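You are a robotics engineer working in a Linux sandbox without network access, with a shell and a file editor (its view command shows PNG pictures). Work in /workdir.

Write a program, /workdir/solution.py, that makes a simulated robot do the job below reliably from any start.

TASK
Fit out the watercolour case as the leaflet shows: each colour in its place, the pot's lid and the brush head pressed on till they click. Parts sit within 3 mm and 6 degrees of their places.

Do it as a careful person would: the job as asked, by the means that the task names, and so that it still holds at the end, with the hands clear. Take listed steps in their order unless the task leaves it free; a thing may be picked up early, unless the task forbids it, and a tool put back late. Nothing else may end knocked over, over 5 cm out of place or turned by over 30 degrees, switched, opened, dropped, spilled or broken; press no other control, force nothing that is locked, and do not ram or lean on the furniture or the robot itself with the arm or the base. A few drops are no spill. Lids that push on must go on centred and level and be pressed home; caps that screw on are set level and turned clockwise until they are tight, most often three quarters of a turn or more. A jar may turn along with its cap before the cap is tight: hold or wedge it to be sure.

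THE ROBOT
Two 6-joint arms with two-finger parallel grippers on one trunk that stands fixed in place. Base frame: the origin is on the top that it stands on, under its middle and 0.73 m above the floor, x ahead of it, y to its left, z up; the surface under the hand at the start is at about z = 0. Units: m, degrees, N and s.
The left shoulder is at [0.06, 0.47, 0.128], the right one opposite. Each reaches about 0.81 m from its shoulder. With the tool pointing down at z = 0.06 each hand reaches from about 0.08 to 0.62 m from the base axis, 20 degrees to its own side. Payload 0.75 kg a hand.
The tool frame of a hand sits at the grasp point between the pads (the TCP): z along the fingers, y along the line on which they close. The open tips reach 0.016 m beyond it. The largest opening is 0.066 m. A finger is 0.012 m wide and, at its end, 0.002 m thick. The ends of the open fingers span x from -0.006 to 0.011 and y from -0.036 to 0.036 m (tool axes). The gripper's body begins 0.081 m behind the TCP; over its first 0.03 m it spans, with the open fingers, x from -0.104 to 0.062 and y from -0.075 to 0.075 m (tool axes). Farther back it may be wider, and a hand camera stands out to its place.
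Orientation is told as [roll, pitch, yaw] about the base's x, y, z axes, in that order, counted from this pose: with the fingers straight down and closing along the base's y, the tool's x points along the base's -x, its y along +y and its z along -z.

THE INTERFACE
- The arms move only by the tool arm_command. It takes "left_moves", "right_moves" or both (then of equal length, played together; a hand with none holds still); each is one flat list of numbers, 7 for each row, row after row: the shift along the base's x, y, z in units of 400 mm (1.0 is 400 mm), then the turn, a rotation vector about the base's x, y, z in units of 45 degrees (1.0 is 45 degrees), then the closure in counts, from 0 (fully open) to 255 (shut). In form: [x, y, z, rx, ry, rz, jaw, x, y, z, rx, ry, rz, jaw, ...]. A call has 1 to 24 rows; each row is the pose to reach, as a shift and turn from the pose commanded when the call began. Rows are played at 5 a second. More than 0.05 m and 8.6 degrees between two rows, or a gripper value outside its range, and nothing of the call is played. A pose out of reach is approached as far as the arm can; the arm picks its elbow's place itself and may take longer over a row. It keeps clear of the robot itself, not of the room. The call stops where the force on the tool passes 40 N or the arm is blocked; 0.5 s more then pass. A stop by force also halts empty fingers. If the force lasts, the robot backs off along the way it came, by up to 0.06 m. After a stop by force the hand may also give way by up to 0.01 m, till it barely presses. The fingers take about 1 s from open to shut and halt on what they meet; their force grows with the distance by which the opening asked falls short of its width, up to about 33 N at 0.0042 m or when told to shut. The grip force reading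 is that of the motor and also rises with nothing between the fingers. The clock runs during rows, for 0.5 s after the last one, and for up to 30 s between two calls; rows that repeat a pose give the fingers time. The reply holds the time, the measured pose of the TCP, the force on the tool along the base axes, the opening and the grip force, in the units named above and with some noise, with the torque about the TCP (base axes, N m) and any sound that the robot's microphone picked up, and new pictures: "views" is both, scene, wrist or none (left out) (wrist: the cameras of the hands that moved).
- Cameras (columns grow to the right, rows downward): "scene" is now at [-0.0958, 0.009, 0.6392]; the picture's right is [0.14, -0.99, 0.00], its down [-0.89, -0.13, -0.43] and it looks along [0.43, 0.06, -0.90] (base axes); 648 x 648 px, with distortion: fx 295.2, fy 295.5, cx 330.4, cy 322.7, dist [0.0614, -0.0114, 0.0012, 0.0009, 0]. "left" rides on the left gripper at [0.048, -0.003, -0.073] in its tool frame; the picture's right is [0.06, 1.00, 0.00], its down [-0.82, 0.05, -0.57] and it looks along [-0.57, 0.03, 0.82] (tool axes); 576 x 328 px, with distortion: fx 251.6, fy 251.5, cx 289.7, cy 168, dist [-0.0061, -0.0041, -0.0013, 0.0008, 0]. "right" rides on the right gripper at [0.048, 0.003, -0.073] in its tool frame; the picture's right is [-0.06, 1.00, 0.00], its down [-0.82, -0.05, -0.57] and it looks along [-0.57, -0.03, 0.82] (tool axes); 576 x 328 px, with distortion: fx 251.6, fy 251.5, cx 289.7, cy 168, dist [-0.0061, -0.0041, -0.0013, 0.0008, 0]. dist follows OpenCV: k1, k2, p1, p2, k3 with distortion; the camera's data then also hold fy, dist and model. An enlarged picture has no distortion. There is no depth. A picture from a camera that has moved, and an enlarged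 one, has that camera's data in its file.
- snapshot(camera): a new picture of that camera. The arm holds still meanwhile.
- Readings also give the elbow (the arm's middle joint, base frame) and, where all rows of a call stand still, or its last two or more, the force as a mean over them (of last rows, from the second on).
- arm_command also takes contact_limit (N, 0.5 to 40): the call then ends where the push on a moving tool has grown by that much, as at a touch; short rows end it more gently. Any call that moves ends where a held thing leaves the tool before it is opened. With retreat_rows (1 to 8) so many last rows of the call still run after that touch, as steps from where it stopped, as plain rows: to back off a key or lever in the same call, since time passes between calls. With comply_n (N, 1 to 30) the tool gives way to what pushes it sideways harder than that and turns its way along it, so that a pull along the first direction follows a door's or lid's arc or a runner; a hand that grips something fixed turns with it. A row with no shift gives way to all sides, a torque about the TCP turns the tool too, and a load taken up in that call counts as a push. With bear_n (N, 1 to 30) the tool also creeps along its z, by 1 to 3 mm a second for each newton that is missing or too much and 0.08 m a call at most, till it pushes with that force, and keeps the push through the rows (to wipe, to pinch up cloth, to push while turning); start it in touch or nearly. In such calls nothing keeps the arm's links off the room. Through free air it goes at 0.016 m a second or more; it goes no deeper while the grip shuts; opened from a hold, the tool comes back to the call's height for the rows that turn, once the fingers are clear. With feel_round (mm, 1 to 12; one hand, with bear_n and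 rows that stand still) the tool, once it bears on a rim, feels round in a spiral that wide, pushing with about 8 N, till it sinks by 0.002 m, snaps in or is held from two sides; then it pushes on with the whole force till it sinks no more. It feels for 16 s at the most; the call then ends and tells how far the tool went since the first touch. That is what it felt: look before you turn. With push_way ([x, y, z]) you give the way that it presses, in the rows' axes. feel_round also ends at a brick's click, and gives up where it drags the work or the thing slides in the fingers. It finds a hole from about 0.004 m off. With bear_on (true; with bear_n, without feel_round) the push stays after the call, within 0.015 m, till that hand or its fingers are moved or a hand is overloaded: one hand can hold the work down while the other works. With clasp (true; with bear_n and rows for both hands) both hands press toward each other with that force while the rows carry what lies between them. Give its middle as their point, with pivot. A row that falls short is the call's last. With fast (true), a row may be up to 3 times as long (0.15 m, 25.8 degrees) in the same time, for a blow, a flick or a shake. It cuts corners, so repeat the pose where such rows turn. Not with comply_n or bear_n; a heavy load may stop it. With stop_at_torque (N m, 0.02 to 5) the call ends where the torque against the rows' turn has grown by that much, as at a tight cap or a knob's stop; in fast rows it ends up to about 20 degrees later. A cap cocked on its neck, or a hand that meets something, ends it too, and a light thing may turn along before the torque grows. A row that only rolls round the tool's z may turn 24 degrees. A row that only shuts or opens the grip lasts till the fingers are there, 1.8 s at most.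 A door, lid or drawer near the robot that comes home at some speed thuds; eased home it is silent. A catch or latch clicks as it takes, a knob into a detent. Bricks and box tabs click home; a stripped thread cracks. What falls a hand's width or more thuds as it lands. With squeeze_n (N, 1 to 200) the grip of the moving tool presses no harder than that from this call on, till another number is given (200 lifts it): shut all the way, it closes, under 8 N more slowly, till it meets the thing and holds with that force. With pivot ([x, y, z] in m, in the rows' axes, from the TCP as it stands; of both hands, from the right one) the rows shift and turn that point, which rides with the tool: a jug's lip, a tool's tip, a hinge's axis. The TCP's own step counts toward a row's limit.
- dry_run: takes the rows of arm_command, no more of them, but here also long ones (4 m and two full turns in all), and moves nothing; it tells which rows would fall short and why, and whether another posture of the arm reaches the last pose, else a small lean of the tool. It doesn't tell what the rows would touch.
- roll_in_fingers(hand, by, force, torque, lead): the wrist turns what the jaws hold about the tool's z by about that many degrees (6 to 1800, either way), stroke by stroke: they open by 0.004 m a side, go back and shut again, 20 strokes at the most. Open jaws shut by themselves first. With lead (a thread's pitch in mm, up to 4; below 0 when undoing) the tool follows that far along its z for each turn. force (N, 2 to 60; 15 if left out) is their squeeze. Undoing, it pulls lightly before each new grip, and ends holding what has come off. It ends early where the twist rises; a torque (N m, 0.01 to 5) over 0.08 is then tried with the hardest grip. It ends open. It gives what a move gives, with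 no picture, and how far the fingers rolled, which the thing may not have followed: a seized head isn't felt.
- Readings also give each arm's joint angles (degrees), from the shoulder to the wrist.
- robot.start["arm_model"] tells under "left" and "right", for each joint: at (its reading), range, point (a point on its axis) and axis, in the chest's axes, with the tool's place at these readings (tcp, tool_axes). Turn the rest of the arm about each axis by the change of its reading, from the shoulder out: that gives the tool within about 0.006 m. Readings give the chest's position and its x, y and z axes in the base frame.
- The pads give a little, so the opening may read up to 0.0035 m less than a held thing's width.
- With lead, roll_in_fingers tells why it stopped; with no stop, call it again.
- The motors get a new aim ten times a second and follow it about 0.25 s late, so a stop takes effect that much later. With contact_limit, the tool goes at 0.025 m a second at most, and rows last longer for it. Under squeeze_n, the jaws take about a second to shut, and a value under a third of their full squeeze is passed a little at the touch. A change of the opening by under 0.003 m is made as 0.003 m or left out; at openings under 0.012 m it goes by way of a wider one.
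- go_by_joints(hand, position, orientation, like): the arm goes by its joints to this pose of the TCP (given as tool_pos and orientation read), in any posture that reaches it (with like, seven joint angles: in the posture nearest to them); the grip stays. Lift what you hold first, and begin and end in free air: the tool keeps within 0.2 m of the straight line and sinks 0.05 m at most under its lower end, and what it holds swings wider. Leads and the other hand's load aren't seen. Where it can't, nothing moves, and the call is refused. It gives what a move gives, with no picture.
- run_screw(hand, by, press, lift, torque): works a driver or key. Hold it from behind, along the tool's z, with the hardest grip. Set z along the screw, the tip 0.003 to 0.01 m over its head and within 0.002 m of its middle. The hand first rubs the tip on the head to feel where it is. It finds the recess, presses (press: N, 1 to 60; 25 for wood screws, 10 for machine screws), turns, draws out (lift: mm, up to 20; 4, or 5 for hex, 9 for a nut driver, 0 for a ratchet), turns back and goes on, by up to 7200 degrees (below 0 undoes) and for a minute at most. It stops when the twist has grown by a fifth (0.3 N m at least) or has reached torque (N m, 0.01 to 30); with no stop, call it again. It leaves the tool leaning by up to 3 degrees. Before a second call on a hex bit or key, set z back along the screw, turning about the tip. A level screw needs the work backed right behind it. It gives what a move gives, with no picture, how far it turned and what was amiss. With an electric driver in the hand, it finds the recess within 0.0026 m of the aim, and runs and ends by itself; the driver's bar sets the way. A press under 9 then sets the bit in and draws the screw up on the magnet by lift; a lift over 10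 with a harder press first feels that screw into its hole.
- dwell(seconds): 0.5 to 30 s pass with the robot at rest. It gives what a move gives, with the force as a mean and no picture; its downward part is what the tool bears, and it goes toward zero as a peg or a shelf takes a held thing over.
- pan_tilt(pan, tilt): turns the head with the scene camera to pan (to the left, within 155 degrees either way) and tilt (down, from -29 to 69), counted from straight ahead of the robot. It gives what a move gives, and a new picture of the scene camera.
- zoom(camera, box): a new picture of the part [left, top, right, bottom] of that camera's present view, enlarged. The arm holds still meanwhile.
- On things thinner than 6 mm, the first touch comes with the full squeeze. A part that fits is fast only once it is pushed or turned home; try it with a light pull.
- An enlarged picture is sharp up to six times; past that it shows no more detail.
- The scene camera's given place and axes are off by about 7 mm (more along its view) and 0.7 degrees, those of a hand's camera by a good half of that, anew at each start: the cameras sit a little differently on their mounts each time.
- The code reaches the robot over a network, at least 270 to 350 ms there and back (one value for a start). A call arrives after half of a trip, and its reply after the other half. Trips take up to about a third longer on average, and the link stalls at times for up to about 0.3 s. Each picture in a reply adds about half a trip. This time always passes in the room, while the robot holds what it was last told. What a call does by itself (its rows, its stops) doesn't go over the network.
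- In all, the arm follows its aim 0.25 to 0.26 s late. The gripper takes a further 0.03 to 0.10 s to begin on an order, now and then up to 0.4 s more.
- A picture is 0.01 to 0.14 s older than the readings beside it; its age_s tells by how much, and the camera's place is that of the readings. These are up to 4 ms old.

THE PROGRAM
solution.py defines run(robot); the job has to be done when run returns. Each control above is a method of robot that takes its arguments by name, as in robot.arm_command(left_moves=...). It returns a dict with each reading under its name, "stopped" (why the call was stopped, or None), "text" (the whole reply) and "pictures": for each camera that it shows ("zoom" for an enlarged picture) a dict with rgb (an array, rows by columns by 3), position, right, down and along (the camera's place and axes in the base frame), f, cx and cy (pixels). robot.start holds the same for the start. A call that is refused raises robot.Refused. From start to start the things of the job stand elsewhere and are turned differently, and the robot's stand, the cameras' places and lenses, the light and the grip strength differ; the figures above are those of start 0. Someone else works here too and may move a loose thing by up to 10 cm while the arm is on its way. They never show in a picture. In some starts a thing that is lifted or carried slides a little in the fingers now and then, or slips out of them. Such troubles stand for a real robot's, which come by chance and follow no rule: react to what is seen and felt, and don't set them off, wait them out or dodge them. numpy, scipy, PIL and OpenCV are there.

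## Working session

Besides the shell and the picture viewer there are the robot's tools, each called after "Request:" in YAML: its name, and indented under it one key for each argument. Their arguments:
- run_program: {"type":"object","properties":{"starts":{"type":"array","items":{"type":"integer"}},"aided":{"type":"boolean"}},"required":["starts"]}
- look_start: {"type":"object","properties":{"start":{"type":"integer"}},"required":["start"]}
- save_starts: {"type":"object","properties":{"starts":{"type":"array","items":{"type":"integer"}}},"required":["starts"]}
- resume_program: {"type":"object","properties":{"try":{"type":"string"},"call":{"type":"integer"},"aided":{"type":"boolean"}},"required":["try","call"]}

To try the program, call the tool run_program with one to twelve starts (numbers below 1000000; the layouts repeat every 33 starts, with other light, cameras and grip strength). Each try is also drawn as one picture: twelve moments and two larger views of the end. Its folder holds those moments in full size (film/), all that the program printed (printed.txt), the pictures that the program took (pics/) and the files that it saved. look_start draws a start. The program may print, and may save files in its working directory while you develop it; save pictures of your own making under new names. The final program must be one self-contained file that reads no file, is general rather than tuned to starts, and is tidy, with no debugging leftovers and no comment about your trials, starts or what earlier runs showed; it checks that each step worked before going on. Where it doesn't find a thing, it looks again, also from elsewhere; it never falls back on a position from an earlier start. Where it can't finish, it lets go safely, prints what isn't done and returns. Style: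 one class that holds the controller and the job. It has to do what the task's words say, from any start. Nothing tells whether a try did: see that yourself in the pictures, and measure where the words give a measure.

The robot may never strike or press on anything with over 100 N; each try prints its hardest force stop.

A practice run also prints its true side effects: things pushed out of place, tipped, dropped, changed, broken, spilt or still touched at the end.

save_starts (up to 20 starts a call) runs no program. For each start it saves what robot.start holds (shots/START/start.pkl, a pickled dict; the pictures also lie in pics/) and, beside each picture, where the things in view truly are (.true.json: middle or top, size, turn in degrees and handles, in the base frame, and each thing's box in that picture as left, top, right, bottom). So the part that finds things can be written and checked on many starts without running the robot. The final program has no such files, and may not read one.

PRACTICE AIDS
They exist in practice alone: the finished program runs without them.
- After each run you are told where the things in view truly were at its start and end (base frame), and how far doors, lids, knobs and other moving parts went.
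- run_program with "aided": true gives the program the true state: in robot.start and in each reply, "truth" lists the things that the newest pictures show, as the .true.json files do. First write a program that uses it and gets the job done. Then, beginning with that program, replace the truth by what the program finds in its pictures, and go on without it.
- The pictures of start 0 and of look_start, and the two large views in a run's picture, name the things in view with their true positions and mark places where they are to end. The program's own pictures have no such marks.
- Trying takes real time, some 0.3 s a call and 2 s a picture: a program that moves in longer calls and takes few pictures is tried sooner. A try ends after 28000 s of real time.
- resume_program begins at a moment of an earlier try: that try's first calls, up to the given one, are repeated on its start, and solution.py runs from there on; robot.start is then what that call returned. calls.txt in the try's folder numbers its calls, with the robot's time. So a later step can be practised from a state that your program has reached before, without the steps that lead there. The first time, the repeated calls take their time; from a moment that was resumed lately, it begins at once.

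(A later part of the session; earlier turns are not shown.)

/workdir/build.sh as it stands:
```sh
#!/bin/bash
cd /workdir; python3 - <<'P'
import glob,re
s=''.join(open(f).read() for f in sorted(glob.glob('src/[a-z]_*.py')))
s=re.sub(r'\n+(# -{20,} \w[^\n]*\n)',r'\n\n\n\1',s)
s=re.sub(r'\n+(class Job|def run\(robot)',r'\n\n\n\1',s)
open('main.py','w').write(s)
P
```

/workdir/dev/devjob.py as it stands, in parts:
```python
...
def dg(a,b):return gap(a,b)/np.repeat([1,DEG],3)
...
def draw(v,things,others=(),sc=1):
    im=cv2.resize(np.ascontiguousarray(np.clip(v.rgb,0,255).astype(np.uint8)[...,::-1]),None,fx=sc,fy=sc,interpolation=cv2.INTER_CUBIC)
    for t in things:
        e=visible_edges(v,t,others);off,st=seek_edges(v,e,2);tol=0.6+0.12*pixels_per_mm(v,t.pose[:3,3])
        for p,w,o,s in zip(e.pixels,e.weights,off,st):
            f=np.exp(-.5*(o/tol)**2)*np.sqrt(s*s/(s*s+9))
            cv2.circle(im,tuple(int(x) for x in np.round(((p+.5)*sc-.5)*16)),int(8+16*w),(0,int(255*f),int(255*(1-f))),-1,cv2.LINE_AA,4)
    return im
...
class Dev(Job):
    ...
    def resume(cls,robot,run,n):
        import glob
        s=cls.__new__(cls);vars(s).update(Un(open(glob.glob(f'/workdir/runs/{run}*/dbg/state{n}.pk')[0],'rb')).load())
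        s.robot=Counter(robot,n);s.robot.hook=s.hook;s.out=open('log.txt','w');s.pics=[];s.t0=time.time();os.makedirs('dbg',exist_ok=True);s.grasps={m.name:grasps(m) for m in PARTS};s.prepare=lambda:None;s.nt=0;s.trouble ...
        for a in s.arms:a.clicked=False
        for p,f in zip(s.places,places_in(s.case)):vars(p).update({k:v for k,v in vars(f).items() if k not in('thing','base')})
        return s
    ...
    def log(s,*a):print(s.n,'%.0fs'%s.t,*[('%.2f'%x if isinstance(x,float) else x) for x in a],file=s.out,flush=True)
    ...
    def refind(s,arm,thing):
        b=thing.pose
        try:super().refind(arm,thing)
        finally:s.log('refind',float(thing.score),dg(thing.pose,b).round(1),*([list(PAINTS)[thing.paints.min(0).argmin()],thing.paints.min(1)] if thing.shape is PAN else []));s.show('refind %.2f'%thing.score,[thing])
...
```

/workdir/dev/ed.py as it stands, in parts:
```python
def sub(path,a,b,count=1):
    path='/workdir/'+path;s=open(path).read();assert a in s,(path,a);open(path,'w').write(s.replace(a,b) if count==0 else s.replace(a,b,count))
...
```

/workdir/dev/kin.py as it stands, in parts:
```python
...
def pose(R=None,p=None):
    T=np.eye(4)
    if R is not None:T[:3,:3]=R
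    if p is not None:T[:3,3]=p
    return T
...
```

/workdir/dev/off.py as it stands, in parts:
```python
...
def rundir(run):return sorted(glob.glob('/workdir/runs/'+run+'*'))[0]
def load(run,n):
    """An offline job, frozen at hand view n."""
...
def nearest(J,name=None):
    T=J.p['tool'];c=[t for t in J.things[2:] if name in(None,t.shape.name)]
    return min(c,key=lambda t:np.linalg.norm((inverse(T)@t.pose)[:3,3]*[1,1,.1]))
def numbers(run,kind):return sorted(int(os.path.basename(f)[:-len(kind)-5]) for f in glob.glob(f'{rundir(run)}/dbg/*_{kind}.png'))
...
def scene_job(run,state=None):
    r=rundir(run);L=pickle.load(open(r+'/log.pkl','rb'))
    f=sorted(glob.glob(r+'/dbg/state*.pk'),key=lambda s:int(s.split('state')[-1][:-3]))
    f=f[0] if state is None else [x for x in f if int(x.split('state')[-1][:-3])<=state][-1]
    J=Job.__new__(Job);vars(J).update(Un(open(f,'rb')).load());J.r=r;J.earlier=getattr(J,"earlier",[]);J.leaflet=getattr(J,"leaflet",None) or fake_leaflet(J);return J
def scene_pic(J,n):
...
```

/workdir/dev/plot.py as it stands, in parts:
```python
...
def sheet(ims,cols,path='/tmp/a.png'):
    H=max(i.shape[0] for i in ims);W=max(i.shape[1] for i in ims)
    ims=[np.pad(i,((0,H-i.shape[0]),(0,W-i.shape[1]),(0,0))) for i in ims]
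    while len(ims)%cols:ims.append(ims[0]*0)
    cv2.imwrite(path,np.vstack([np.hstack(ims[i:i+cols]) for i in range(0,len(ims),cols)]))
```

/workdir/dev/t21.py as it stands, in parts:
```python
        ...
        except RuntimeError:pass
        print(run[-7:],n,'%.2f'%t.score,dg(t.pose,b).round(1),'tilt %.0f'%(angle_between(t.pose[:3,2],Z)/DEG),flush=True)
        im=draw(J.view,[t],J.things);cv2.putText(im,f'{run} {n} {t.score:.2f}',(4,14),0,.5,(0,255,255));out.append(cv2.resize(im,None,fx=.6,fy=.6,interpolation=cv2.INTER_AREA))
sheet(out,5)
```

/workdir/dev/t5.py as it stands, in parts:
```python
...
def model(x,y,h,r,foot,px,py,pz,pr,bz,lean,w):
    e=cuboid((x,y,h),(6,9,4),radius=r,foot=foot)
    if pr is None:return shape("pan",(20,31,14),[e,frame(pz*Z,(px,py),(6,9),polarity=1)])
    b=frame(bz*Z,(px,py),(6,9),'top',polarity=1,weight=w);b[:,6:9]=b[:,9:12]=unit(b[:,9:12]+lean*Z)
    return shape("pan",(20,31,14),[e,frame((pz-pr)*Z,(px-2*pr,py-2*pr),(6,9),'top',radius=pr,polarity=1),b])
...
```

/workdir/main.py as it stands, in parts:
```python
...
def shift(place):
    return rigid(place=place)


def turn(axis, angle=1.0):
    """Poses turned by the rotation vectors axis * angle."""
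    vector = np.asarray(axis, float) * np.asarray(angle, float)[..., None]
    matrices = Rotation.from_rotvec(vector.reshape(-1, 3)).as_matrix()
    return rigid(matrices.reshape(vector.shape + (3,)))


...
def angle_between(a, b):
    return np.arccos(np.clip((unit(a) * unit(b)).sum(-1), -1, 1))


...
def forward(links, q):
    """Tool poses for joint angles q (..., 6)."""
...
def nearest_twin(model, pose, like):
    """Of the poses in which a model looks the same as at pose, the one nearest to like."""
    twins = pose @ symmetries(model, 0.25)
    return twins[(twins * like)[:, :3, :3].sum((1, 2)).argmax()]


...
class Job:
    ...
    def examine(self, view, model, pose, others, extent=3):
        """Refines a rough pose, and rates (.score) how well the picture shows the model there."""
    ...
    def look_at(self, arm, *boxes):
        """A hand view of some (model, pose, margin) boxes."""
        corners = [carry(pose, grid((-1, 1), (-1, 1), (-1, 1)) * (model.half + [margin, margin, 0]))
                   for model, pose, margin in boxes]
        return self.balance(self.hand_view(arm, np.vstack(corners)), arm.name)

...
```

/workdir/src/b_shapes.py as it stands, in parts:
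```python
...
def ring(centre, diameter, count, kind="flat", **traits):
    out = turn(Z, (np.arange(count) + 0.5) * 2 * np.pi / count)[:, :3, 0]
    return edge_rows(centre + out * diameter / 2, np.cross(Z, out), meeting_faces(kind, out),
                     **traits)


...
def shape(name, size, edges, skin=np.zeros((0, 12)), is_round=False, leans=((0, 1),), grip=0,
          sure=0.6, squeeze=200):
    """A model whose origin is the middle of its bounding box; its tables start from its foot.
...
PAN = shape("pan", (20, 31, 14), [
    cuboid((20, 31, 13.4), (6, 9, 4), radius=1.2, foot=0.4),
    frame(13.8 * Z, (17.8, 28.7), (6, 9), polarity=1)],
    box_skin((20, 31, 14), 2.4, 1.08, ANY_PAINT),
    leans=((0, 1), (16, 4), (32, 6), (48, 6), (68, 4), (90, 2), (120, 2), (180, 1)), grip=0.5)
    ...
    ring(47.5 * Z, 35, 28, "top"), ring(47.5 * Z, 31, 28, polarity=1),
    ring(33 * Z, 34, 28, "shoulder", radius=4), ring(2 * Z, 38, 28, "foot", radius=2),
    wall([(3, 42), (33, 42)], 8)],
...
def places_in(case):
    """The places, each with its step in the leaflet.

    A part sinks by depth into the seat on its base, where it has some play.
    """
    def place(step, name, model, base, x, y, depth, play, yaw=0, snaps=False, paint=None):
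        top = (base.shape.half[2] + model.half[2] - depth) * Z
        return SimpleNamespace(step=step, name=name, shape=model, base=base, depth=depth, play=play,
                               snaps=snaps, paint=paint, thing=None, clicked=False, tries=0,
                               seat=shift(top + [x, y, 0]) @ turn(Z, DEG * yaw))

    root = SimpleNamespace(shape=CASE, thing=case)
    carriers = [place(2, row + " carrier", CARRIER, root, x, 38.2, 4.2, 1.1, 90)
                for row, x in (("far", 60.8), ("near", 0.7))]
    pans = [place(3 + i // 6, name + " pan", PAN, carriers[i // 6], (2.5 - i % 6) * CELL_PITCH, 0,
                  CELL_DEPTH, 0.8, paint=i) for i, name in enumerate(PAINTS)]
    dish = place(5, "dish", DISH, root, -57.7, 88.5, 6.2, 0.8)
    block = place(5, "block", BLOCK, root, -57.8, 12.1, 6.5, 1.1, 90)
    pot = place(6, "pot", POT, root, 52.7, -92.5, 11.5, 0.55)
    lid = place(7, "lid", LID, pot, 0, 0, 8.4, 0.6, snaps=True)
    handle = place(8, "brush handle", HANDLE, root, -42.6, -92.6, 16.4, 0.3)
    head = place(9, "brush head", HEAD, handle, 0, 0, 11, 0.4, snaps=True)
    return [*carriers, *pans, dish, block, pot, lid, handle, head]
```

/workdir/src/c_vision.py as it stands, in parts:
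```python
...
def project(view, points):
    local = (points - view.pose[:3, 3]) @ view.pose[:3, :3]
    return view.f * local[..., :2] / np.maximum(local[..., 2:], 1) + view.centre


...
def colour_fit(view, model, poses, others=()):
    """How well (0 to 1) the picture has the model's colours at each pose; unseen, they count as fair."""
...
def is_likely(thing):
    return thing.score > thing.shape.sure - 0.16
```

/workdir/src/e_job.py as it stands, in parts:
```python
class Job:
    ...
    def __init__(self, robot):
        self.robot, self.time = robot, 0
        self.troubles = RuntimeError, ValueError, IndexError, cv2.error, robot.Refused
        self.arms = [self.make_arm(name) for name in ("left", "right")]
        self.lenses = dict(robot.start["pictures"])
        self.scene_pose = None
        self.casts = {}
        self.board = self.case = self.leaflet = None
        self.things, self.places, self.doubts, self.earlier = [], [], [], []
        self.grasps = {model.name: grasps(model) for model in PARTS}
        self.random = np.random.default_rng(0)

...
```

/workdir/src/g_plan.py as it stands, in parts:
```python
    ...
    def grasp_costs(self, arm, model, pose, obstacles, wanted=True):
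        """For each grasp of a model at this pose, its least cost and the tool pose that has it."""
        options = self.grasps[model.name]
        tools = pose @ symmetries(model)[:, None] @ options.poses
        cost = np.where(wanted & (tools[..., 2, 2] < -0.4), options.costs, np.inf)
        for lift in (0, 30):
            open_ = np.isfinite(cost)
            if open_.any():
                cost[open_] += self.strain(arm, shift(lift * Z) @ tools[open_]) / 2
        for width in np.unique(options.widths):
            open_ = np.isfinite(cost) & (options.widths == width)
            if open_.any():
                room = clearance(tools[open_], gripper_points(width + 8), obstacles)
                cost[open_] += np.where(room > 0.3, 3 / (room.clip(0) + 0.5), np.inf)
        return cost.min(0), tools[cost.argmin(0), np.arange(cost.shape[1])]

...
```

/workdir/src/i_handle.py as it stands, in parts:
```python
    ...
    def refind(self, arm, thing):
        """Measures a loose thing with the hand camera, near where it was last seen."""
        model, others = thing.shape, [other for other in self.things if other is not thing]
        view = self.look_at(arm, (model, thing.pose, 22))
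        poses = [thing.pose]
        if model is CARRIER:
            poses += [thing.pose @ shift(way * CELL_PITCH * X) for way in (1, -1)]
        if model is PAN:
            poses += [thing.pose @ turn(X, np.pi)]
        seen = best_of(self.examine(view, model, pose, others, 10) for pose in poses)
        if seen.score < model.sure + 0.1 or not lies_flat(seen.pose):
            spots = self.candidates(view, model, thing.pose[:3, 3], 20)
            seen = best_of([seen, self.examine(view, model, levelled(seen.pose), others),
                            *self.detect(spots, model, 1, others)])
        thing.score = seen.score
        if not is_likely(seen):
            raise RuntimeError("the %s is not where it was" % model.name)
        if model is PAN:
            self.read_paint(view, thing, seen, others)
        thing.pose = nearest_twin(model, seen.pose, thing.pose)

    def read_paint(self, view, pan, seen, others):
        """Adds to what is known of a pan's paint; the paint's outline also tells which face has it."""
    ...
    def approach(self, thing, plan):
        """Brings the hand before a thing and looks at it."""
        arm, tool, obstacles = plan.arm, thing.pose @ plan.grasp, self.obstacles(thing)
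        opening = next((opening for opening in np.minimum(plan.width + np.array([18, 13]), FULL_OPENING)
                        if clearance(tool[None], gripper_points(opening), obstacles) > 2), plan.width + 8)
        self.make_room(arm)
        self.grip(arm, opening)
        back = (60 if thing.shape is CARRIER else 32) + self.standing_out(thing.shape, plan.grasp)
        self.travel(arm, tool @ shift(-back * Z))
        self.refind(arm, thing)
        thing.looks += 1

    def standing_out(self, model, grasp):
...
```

```bash
cd /workdir; PYTHONPATH=dev python3 - <<'P'
from ed import *
sub('src/b_shapes.py','ring(33 * Z, 34, 28, "shoulder"','ring(35 * Z, 34, 28, "shoulder"')
sub('src/i_handle.py','''        """Measures a loose thing with the hand camera, near where it was last seen."""''','''        """Measures a loose thing with the hand camera; tells whether it is near where it was last seen."""''')
sub('src/i_handle.py','''        if not is_likely(seen):
            raise RuntimeError("the %s is not where it was" % model.name)
        if model is PAN:
            self.read_paint(view, thing, seen, others)
        thing.pose = nearest_twin(model, seen.pose, thing.pose)
''','''        if not is_likely(seen):
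            return False
        if model is PAN:
            self.read_paint(view, thing, seen, others)
        thing.pose = nearest_twin(model, seen.pose, thing.pose)
        return True
''')
sub('src/i_handle.py','''        self.refind(arm, thing)
        thing.looks += 1
''','''        if not self.refind(arm, thing):
            self.in_vain.append(tool)
            raise RuntimeError("the %s is not where it was" % thing.shape.name)
        thing.looks += 1
''')
sub('src/e_job.py','''        self.things, self.places, self.doubts, self.earlier = [], [], [], []''','''        self.things, self.places, self.doubts, self.earlier, self.in_vain = [], [], [], [], []''')
sub('src/g_plan.py','''        """For each grasp of a model at this pose, its least cost and the tool pose that has it."""''','''        """For each grasp of a model at this pose, its least cost and the tool pose that has it.

        Poses like those that were approached in vain cost more.
        """''')
sub('src/g_plan.py','''        for lift in (0, 30):
''','''        for tool in self.in_vain:
            cost += 4 * (np.abs((tools - tool) / [1, 1, 1, 60]).max((2, 3)) < 0.35)
        for lift in (0, 30):
''')
sub('dev/devjob.py','''        try:super().refind(arm,thing)''','''        try:return super().refind(arm,thing)''')
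sub('dev/devjob.py','''s.earlier=getattr(s,"earlier",[]);''','''s.earlier=getattr(s,"earlier",[]);s.in_vain=getattr(s,"in_vain",[]);''')
sub('dev/off.py','''J.earlier=getattr(J,"earlier",[]);''','''J.earlier=getattr(J,"earlier",[]);J.in_vain=getattr(J,"in_vain",[]);''')
P
./build.sh; awk '$1>=69 && $1<=72' runs/039_start19/log.txt | cut -c1-200; echo; awk '$1>=123 && $1<=127' runs/039_start13/log.txt | cut -c1-260; echo;  awk '$1>=125 && $1<=144' runs/039_start15/log.txt | cut -c1-200
```

```text
69 696s refind 0.89 [ 0.6 -0.3  0.7 -0.   0.1 -0.3] blue [0.   6.95]
69 712s took 29.90 31.00
70 719s   grasp 0.71 [ 0.34 -0.02  0.46  0.25  0.01 -0.24]
71 719s   reg 0.35 0.59 [ 1.11  1.96 -1.92 -0.05 -0.01  0.18] base [0.12 0.62 0.01]
71 723s TROUBLE the left hand is held up
72 731s   grasp 0.85 [ 0.06  0.06 -0.19  0.07  0.1  -0.02]
72 738s   lower -3.00 [ 0.78 -0.95  6.73 -0.13] -> [-0.31 -0.25  0.92 -0.45 -0.13  0.04] f [-4.  2.  6.]
72 752s survey [('stand', 0.57), ('handle', 0.57)] missing []
72 752s state 395
72 752s == plan blue pan left final 4.02 lean [15. 15.] [498. 125.  19.] [422.   3.  47.]

123 1233s   reg 0.42 0.75 [ 2.45 -2.89 -0.84 -0.08 -0.08 -0.54] base [-0.2   0.1  -0.04]
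124 1233s CHECK brown pan True 0.77 [-0.4  0.6 -0.3 -0.3 -0.1 -0.1] brown beige 0.89
124 1233s state 660
124 1233s == plan grey pan left final 9.72 lean [39. 22.] [525. 317.  17.] [355.  27.  47.]
125 1246s refind 0.86 [ 6.5 -2.1  1.  -3.4 -4.7 -7.4] grey [0.   3.29]
125 1246s state 664
125 1246s == plan grey pan left final 10.82 lean [38. 22.] [532. 314.  18.] [355.  27.  47.]
126 1260s refind 0.86 [-0.1 -0.2  0.2  0.3 -0.5 -0.1] grey [0.   5.18]
126 1263s SHORT ['left hand out of reach, approached as far as the arm can: row 1 (row 1: joint 5 at its end (1 is at the shoulder); short by 0.004 m and 0.0 degrees)'] [  -4.   68.   16.  -31.  126. -121.]
126 1263s took 48.80 31.00
126 1263s TROUBLE the left hand can't get there

125 1065s   reg 0.27 0.27 [-1.91  0.19 -0.26  0.01 -0.03 -0.16]
126 1070s   grasp 0.71 [ 0.12 -0.06 -0.24  0.1   0.19 -0.03]
127 1070s   reg 0.25 0.25 [-1.6   0.09 -0.5   0.03 -0.01 -0.12]
127 1070s TROUBLE the dish sits badly in the hand
128 1084s   grasp 0.72 [ 0.13 -0.01 -0.08  0.03  0.18 -0.01]
128 1090s   lower -3.00 [-0.27  0.28  6.24 -0.87] -> [-0.4   0.13  1.05  0.04 -0.48 -0.29] f [-2.  1. 15.]
128 1104s survey [('stand', 0.51), ('handle', 0.59), ('pot', 0.64)] missing []
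128 1104s state 641
128 1104s == plan block right final 3.77 lean [15. 15.] [ 336. -220.   23.] [306.  84.  41.]
129 1138s refind 0.89 [-1.1  1.7  1.1  0.1  0.  -0. ]
129 1150s took 27.20 32.00
130 1159s   grasp 0.41 [ 2.04 -0.16 -0.03 -0.17 -1.46  0.11]
131 1159s   reg 0.21 0.21 [ 0.35  0.55 -1.06  0.09  0.04  0.1 ]
132 1162s   grasp 0.41 [ 0.01  0.1   0.02 -0.13 -0.05  0.05]
133 1162s   reg 0.23 0.23 [ 0.52  0.37 -1.42  0.15  0.04  0.21]
133 1175s   plunge True 7 h 3.4 [ 0.   0.4  0.4 -0.6 -0.1] -> [-0.9 -0.4  2.5] f [ -5. -11.  -1.]
133 1176s   lower -0.50 [-0.91 -0.41  2.54 -0.09] -> [-1.64  0.24  0.82 -0.02 -0.02 -0.02] f [-5. -9.  0.]
133 1179s   lower -4.50 [-1.64  0.24  0.82 -0.02] -> [-1.59  1.12 -0.24  0.39  0.05  0.07] f [1. 1. 8.]
134 1186s   reg 0.33 0.33 [ 0.27  0.47 -0.6   0.03  0.06 -0.01]
135 1186s CHECK block True 0.84 [-0.8 -0.5  0.4 -0.   0.1 -0.1]
135 1186s state 672
135 1186s == plan dish left final 1.57 lean [0. 0.] [315. 280.  21.] [307. 161.  40.]
136 1198s refind 0.91 [-0.4 -1.2  0.7 -0.1  0.2 -0. ]
136 1208s took 48.00 50.00
137 1212s   grasp 0.79 [-0.8  -0.09 -0.02  0.03  0.04  0.  ]
138 1212s   reg 0.40 0.40 [ 0.33 -0.22 -0.49 -0.07  0.04  0.1 ]
139 1215s   grasp 0.81 [ 0.    0.01 -0.02  0.05  0.02  0.  ]
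140 1215s   reg 0.31 0.31 [ 0.5  -0.21 -0.43  0.02  0.04  0.17]
140 1227s   plunge False 7 h 4.4 [-1.3  0.2  0.2  0.6  0.1] -> [-0.9 -0.1  4.4] f [-1.  3.  1.]
140 1232s   rub 2.20 [-0.4 -0.1  3.5  0.2  0.2 -0. ] f [ 0. -1.  4.]
141 1232s   grasp 0.77 [ 0.18  0.02 -0.16 -0.18  1.4   0.  ]
141 1234s   lower -0.80 [-0.52  0.92  3.43 -0.03] -> [-0.35  0.07  4.38 -0.48 -0.18  0.34] f [ 2. -4.  6.]
142 1234s   grasp 0.80 [ 0.03  0.01  0.   -0.08  0.16  0.  ]
142 1234s   NOT HOME [-0.4  1.2  4.2 -0.4 -0.2  0.4]
143 1237s   grasp 0.79 [-0.09  0.    0.13 -0.02 -0.22  0.  ]
144 1237s   reg 0.27 0.27 [ 0.29 -0.42 -0.59  0.03  0.05  0.2 ]
144 1242s   plunge False 2 h 3.8 [ 0.1  0.5  0.  -0.   0. ] -> [-0.5  0.1  4.5] f [-3.  2.  1.]
144 1247s   rub 2.20 [-0.7  0.1  4.3  0.2 -0.1 -0.1] f [ 1. -2.  3.]
144 1252s   rub 3 [ 0.  -0.3  3.   0.1 -0.3 -0.4] f [ 0. -2.  2.]
```

```bash
cd /workdir/dev; python3 - <<'P'
from off import *
L=pickle.load(open(rundir('039_start19')+'/log.pkl','rb'))
links={a['name']:a['links'] for a in L['arms']}
for p in L['pics']:
    if 712<p['t']<733:
        l=links[p['arm']];F=lambda q:(forward(l,q)@TIPS)
        print('%.1f'%p['t'],p['rows'],'q',(p['q']/DEG).round(1),'daim',((p['aim']-p['a0'])/DEG).round(1),'dq',((p['q']-p['q0'])/DEG).round(1),'pos',F(p['q'])[:3,3].round(1),'bias',(p['bias']/DEG).round(1),np.round(p['f']))
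P
grep -E "plan blue" ../runs/039_start19/log.txt
```

```text
718.8 28 q [ -47.2   41.6   55.5  -12.2   71.5 -133. ] daim [ -40.8   55.1  -86.5  -23.1    8.8 -170.3] dq [ -39.9   55.5  -87.5  -22.7    8.3 -169.9] pos [425.4   7.5  69.9] bias [ 1.   0.2  0.2  0.4 -0.7  0.8] [-4.  4.  0.]
721.6 3 q [ -47.2   41.6   56.3  -12.5   70.5 -132.5] daim [-0.2 -1.1  1.2 -0.5 -1.3  0.6] dq [ 0.1 -0.4  1.7 -0.5 -1.5  0.8] pos [424.9   6.9  65.6] bias [ 0.9  0.1  0.3  0.2 -0.5  0.6] [ 9. -9.  0.]
723.0 3 q [ -47.2   42.3   56.2  -12.5   70.7 -132.5] daim [-0.2  1.7  0.2 -0.1  0.2 -0.8] dq [-0.   0.7 -0.1 -0.1  0.2  0. ] pos [423.8   7.3  59.4] bias [ 0.7  0.1  0.5  0.1 -0.5  0.5] [0. 2. 1.]
724.6 4 q [ -47.2   42.3   56.3  -12.5   70.7 -132.5] daim [0. 0. 0. 0. 0. 0.] dq [-0.  -0.   0.1 -0.  -0.1  0. ] pos [423.6   7.3  59. ] bias [ 0.5 -0.1  0.8 -0.  -0.6  0.4] [-1.  2.  1.]
726.7 6 q [ -47.2   42.1   51.9  -12.1   75.2 -133.4] daim [ 0.8 -2.1 -4.6  0.6  4.1 -0.7] dq [ 0.1 -0.1 -4.4  0.5  4.5 -0.9] pos [425.7   6.7  82.9] bias [ 0.5 -0.1  0.8 -0.  -0.6  0.4] [-1.  0. -4.]
730.7 12 q [ -32.    38.    68.8  -16.4   66.4 -111.7] daim [14.7 -1.4 15.4 -4.5 -7.3 22.3] dq [15.2 -4.1 16.9 -4.4 -8.8 21.7] pos [493.6 128.6  35.5] bias [ 0.4 -0.3  1.2 -0.1 -0.8  0.4] [2. 0. 2.]
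732.8 3 q [ -31.7   39.3   69.   -16.9   65.5 -110.9] daim [ 0.6  1.2 -0.4 -0.1 -1.1  0.4] dq [ 0.5  1.1  0.5 -0.6 -1.1  1.1] pos [495.5 130.   23.5] bias [ 0.5 -0.   0.8 -0.1 -0.4  0.4] [-6.  4.  1.]
68 682s == plan blue pan left final 5.76 lean [15. 15.] [240. 486.   7.] [422.   2.  47.]
72 752s == plan blue pan left final 4.02 lean [15. 15.] [498. 125.  19.] [422.   3.  47.]
```

```bash
cd /workdir; for f in $(grep -l "STOPPED.*left the tool" runs/*/log.txt); do awk -v f=$(dirname $f | xargs basename) '/== plan/{p=$5" "$6; n++} /STOPPED.*left the tool/{print f, $2, "transfer", n, p}' $f; done; ls runs | cut -c1-3 | uniq -c | tail -22 | tr '\n' ';'; echo; grep -hE "^[0-9]+ [0-9]+s +grasp" runs/03[4-69]_start*/log.txt | awk '{gsub(/[\[\]]/," "); if (($5*$5+$7*$7)>9 || $9*$9>25) c++; n++} END{print c,n}'
```

```text
023_start1 158s transfer 1 far carrier
023_start1 345s transfer 4 far carrier
023_start1 5899s transfer 63 block left
028_start7 729s transfer 7 brush head
028_start7 825s transfer 8 brush head
029_start3 270s transfer 3 near carrier
029_start3 1845s transfer 23 dish left
030_start2 384s transfer 3 near carrier
033_start1 166s transfer 1 far carrier
036_start37 209s transfer 1 far carrier
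036_start37 1091s transfer 17 dish left
038_start36 1117s transfer 10 brush head
038_start38 505s transfer 6 brush head
038_start39 462s transfer 3 brush head
038_start41 467s transfer 5 brush head
038_start42 481s transfer 3 brush head
039_start18 201s transfer 1 far carrier
      1 018;      3 019;      1 020;      1 021;      1 022;      1 023;      3 024;      3 025;      4 026;      1 027;      4 028;      5 029;      8 030;      1 031;      2 032;      8 033;      8 034;     12 035;      8 036;      4 037;      8 038;      8 039;
52 1275
```

```bash
cd /workdir/dev; cat > t23.py <<'P'
from off import *
out=[]
for r in sorted(glob.glob('/workdir/runs/038_start*')):
    run=os.path.basename(r)
    for n in numbers(run,'refind'):
        J=load(run,n)
        if J.p['tag']!='brush handle':continue
        t=nearest(J,'handle');b=t.pose
        if b[2,2]>.9:continue
        J.refind(J.arm,t)
        print(run[-7:],n,'%.2f'%t.score,dg(t.pose,b).round(1),'tilt %.0f'%(angle_between(t.pose[:3,2],Z)/DEG),flush=True)
        im=draw(J.view,[t],J.things);cv2.putText(im,f'{run} {n} {t.score:.2f}',(4,14),0,.5,(0,255,255));out.append(cv2.resize(im,None,fx=.75,fy=.75,interpolation=cv2.INTER_AREA))
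sheet(out,4)
P
python3 t23.py
```

```text
start36 68 0.35 [-23.4 -10.9  -0.1   0.   -0.   -0.4] tilt 90
start36 69 0.38 [  7.5   3.3  35.   39.2 -80.9  -0.4] tilt 0
start36 72 0.39 [ 6.3  4.1 -0.5 -0.   0.   0.3] tilt 90
start36 73 0.34 [-10.7  -4.3   0.    3.7  -7.4 179.5] tilt 90
start36 74 0.35 [ 0.1  1.9  0.2  0.2 -0.4  0.4] tilt 90
start36 76 0.68 [ 1.4  0.2 -0.8 -0.   0.1  0.3] tilt 90
start38 21 0.32 [ 0.9  1.9  0.2 -0.  -0.2  0.9] tilt 90
start38 23 0.53 [-11.    4.2  -0.8  -0.   -0.2   0.3] tilt 90
start38 24 0.51 [ 0.3 -0.4  0.5  0.1  0.2 -0. ] tilt 90
start39 31 0.54 [-1.  -1.6 -1.2  0.3  0.  -0.8] tilt 90
start41 22 0.45 [-17.7  -2.1  35.   19.2  88.5   1.7] tilt 1
start41 24 0.60 [-4.5 -0.4 -0.  -0.  -0.1 -3.3] tilt 90
```

View /tmp/a.png

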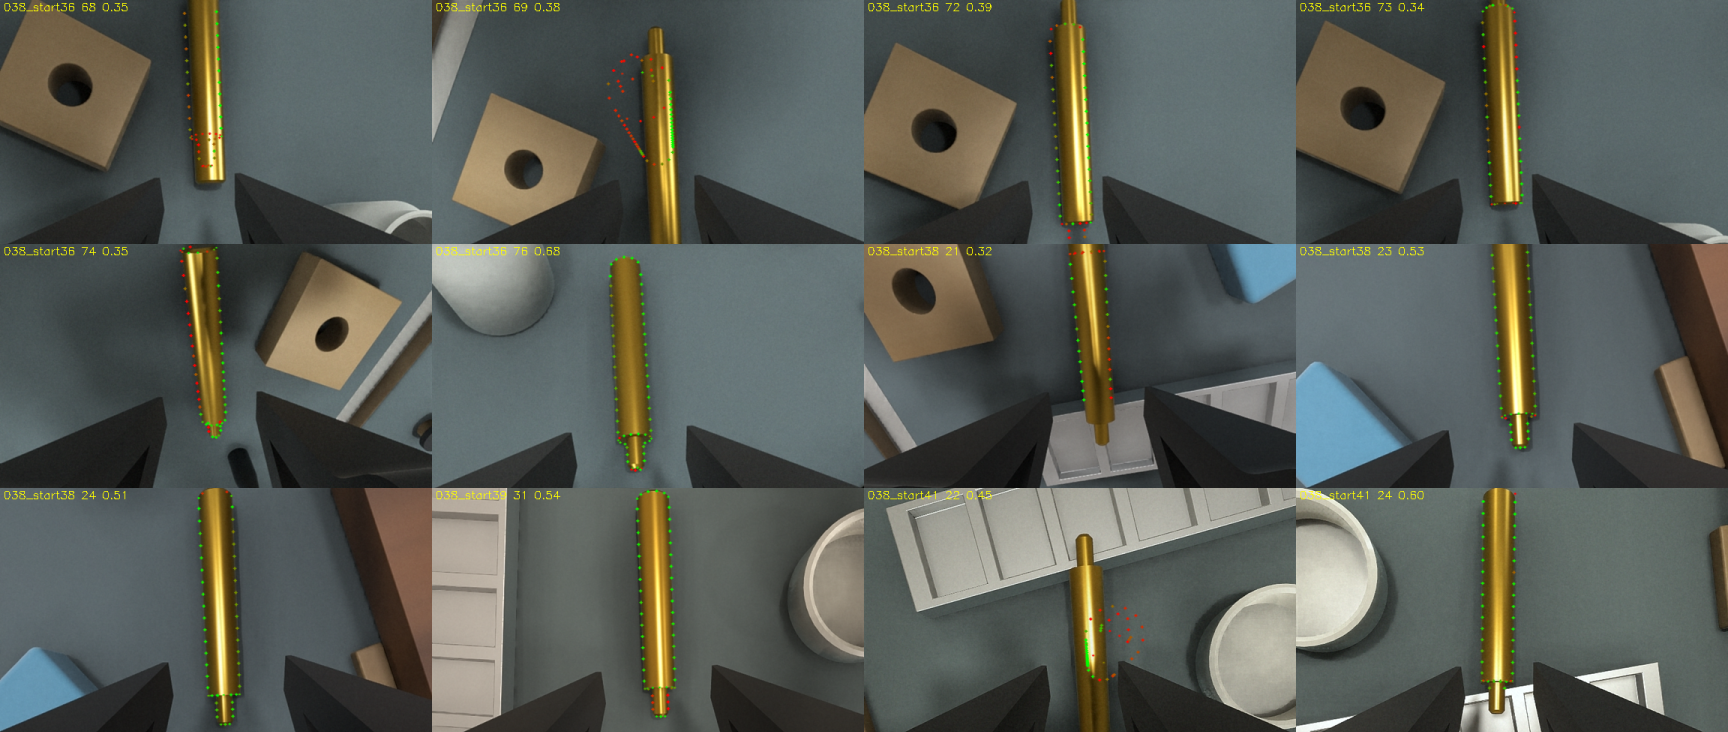

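```bash
cd /workdir/dev; cat > t24.py <<'P'
from off import *
out=[]
for r in sorted(glob.glob('/workdir/runs/038_start*')):
    run=os.path.basename(r)
    for n in numbers(run,'refind'):
        J=load(run,n)
        if J.p['tag']!='brush handle':continue
        t=nearest(J,'handle');b=t.pose
        if b[2,2]>.9:continue
        v=J.look_at();others=[o for o in J.things if o is not t]
        c=[J.examine(v,HANDLE,b@shift(d*Z)@f,others,10) for d in (-30,-15,0,15,30) for f in (np.eye(4),turn(X,np.pi))]
        s=max(c,key=lambda s:s.match)
        print(run[-7:],n,'score %.2f match %.2f share %.2f colour %.2f'%(s.score,s.match,s.share,colour_fit(v,HANDLE,s.pose[None],others)[0]),s.pose[:3,3].round(1),s.pose[:3,2].round(2),np.round(sorted(x.score for x in c)[::-1][:6],2),flush=True)
        im=draw(J.view,[s],J.things,2);p=project(v,s.pose[:3,3])*2;x=int(np.clip(p[0]-120,0,im.shape[1]-240));im=im[:,x:x+240].copy();cv2.putText(im,f'{run[-2:]} {n} {s.score:.2f}',(4,14),0,.5,(0,255,255));out.append(im)
sheet(out,7)
P
python3 t24.py; for s in 36 38 39 41; do grep -E "plan brush handle|survey|inspect.*handle" ../runs/038_start$s/log.txt | cut -c1-150 | head -8; done
```

```text
start36 68 score 0.18 match 0.39 share 0.88 colour 0.47 [ 335.9 -289.3   17.7] [-0.87 -0.49  0.  ] [0.22 0.2  0.2  0.2  0.18 0.17]
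start36 69 score 0.40 match 0.52 share 0.90 colour 0.77 [ 310.4 -300.    17.3] [-0.9  -0.43 -0.  ] [0.4  0.39 0.36 0.27 0.26 0.25]
start36 72 score 0.34 match 0.55 share 0.96 colour 0.61 [ 319.8 -295.3   16.6] [0.9  0.43 0.01] [0.35 0.35 0.34 0.34 0.27 0.27]
start36 73 score 0.32 match 0.47 share 0.83 colour 0.67 [ 310.3 -300.4   17.2] [-0.9  -0.43  0.  ] [0.34 0.32 0.28 0.24 0.22 0.21]
start36 74 score 0.11 match 0.45 share 0.58 colour 0.65 [ 337.5 -284.2   22.8] [ 0.9   0.42 -0.12] [0.32 0.17 0.17 0.12 0.11 0.08]
start36 76 score 0.53 match 0.72 share 0.94 colour 0.95 [ 292.8 -241.2   16.2] [-0.89  0.46 -0.  ] [0.53 0.49 0.46 0.38 0.35 0.33]
start38 21 score 0.37 match 0.58 share 0.55 colour 0.75 [ 355.9 -176.    18. ] [ 0.99 -0.13 -0.  ] [0.37 0.35 0.35 0.34 0.34 0.29]
start38 23 score 0.53 match 0.69 share 0.74 colour 0.76 [299.4 -50.4  17.1] [ 0.95 -0.31 -0.  ] [0.53 0.51 0.46 0.33 0.19 0.19]
start38 24 score 0.51 match 0.69 share 0.94 colour 0.74 [299.7 -50.9  17.5] [ 0.95 -0.31 -0.  ] [0.51 0.49 0.45 0.44 0.43 0.39]
start39 31 score 0.61 match 0.78 share 0.83 colour 0.78 [ 328.9 -180.9   16.4] [ 0.11 -0.99 -0.  ] [0.61 0.54 0.51 0.38 0.38 0.37]
start41 22 score 0.46 match 0.73 share 0.55 colour 0.74 [ 356.  -113.2   17.9] [ 0.98 -0.21  0.  ] [0.46 0.46 0.44 0.43 0.41 0.35]
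start41 24 score 0.46 match 0.74 share 0.82 colour 0.82 [ 340.5 -110.1   20.6] [-0.97  0.2  -0.1 ] [0.46 0.42 0.41 0.37 0.34 0.32]
16 121s survey [('stand', 0.57), ('handle', 0.59), ('pan', 0.65), ('pan', 0.62)] missing []
16 121s == plan brush handle right final 2.12 lean [23. 22.] [ 345. -345.   52.] [326. -66.  61.]
17 163s == plan brush handle right final 2.11 lean [22. 22.] [ 340. -340.   52.] [326. -66.  61.]
24 327s survey [('pan', 0.66), ('pan', 0.65)] missing ['handle']
65 655s survey [('pan', 0.65), ('pan', 0.65)] missing ['handle']
67 709s inspect [ 264.29 -378.09   15.  ] [('handle', 0.47, array([ 328.44, -293.54,   17.75]), np.float64(-0.0))]
67 709s == plan brush handle right final 10.94 lean [33. 60.] [ 328. -294.   18.] [326. -66.  61.]
68 745s == plan brush handle right final 9.53 lean [30. 60.] [ 305. -304.   18.] [326. -66.  61.]
16 116s survey [('stand', 0.59), ('pan', 0.65)] missing ['pan']
16 116s == plan brush handle right final 2.20 lean [23. 22.] [ 323. -231.   52.] [308.  43.  61.]
20 252s survey [('handle', 0.55), ('pan', 0.61)] missing ['pan']
20 252s == plan brush handle right stage 14.11 lean [0. 0.] [ 362. -179.   18.] [311. -53.  18.]
22 353s == plan brush handle right final 8.83 lean [30. 60.] [310. -55.  18.] [308.  43.  61.]
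23 357s == plan brush handle right final 9.92 lean [30. 60.] [299. -50.  17.] [308.  43.  61.]
36 460s == plan brush handle right final 3.48 lean [23. 22.] [308.  44.  64.] [308.  43.  61.]
41 562s survey [('pan', 0.63), ('head', 0.51)] missing ['pan']
16 120s survey [('stand', 0.59), ('pan', 0.66), ('pan', 0.65), ('pan', 0.62), ('pan', 0.6)] missing []
16 120s == plan brush handle right final 2.13 lean [22. 22.] [ 329. -277.   52.] [312.  -2.  61.]
22 311s survey [('pan', 0.65), ('pan', 0.61)] missing ['handle']
30 371s inspect [ 339.98 -194.49   15.01] [('handle', 0.42, array([ 328.71, -168.3 ,   17.81]), np.float64(-0.0))]
30 371s == plan brush handle right final 8.73 lean [30. 60.] [ 329. -168.   18.] [312.  -2.  61.]
40 474s survey [('handle', 0.54), ('pan', 0.66), ('pan', 0.64), ('pan', 0.62)] missing ['pan']
16 121s survey [('stand', 0.59), ('pan', 0.65)] missing []
16 121s == plan brush handle right final 2.19 lean [22. 22.] [ 326. -239.   52.] [313.  36.  61.]
21 292s inspect [ 328.06 -108.38   63.8 ] [('handle', 0.49, array([ 367.33, -115.07,   17.66]), np.float64(-0.0))]
21 292s survey [('pan', 0.65), ('handle', 0.49)] missing []
21 292s == plan brush handle right final 12.31 lean [30. 60.] [ 367. -115.   18.] [313.  36.  61.]
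22 327s == plan brush handle right final 2.10 lean [22. 22.] [ 361. -113.   52.] [313.  36.  61.]
23 336s == plan brush handle right final 9.74 lean [31. 60.] [ 354. -111.   18.] [313.  36.  61.]
33 477s survey [('handle', 0.6), ('head', 0.63), ('pan', 0.64)] missing []
```

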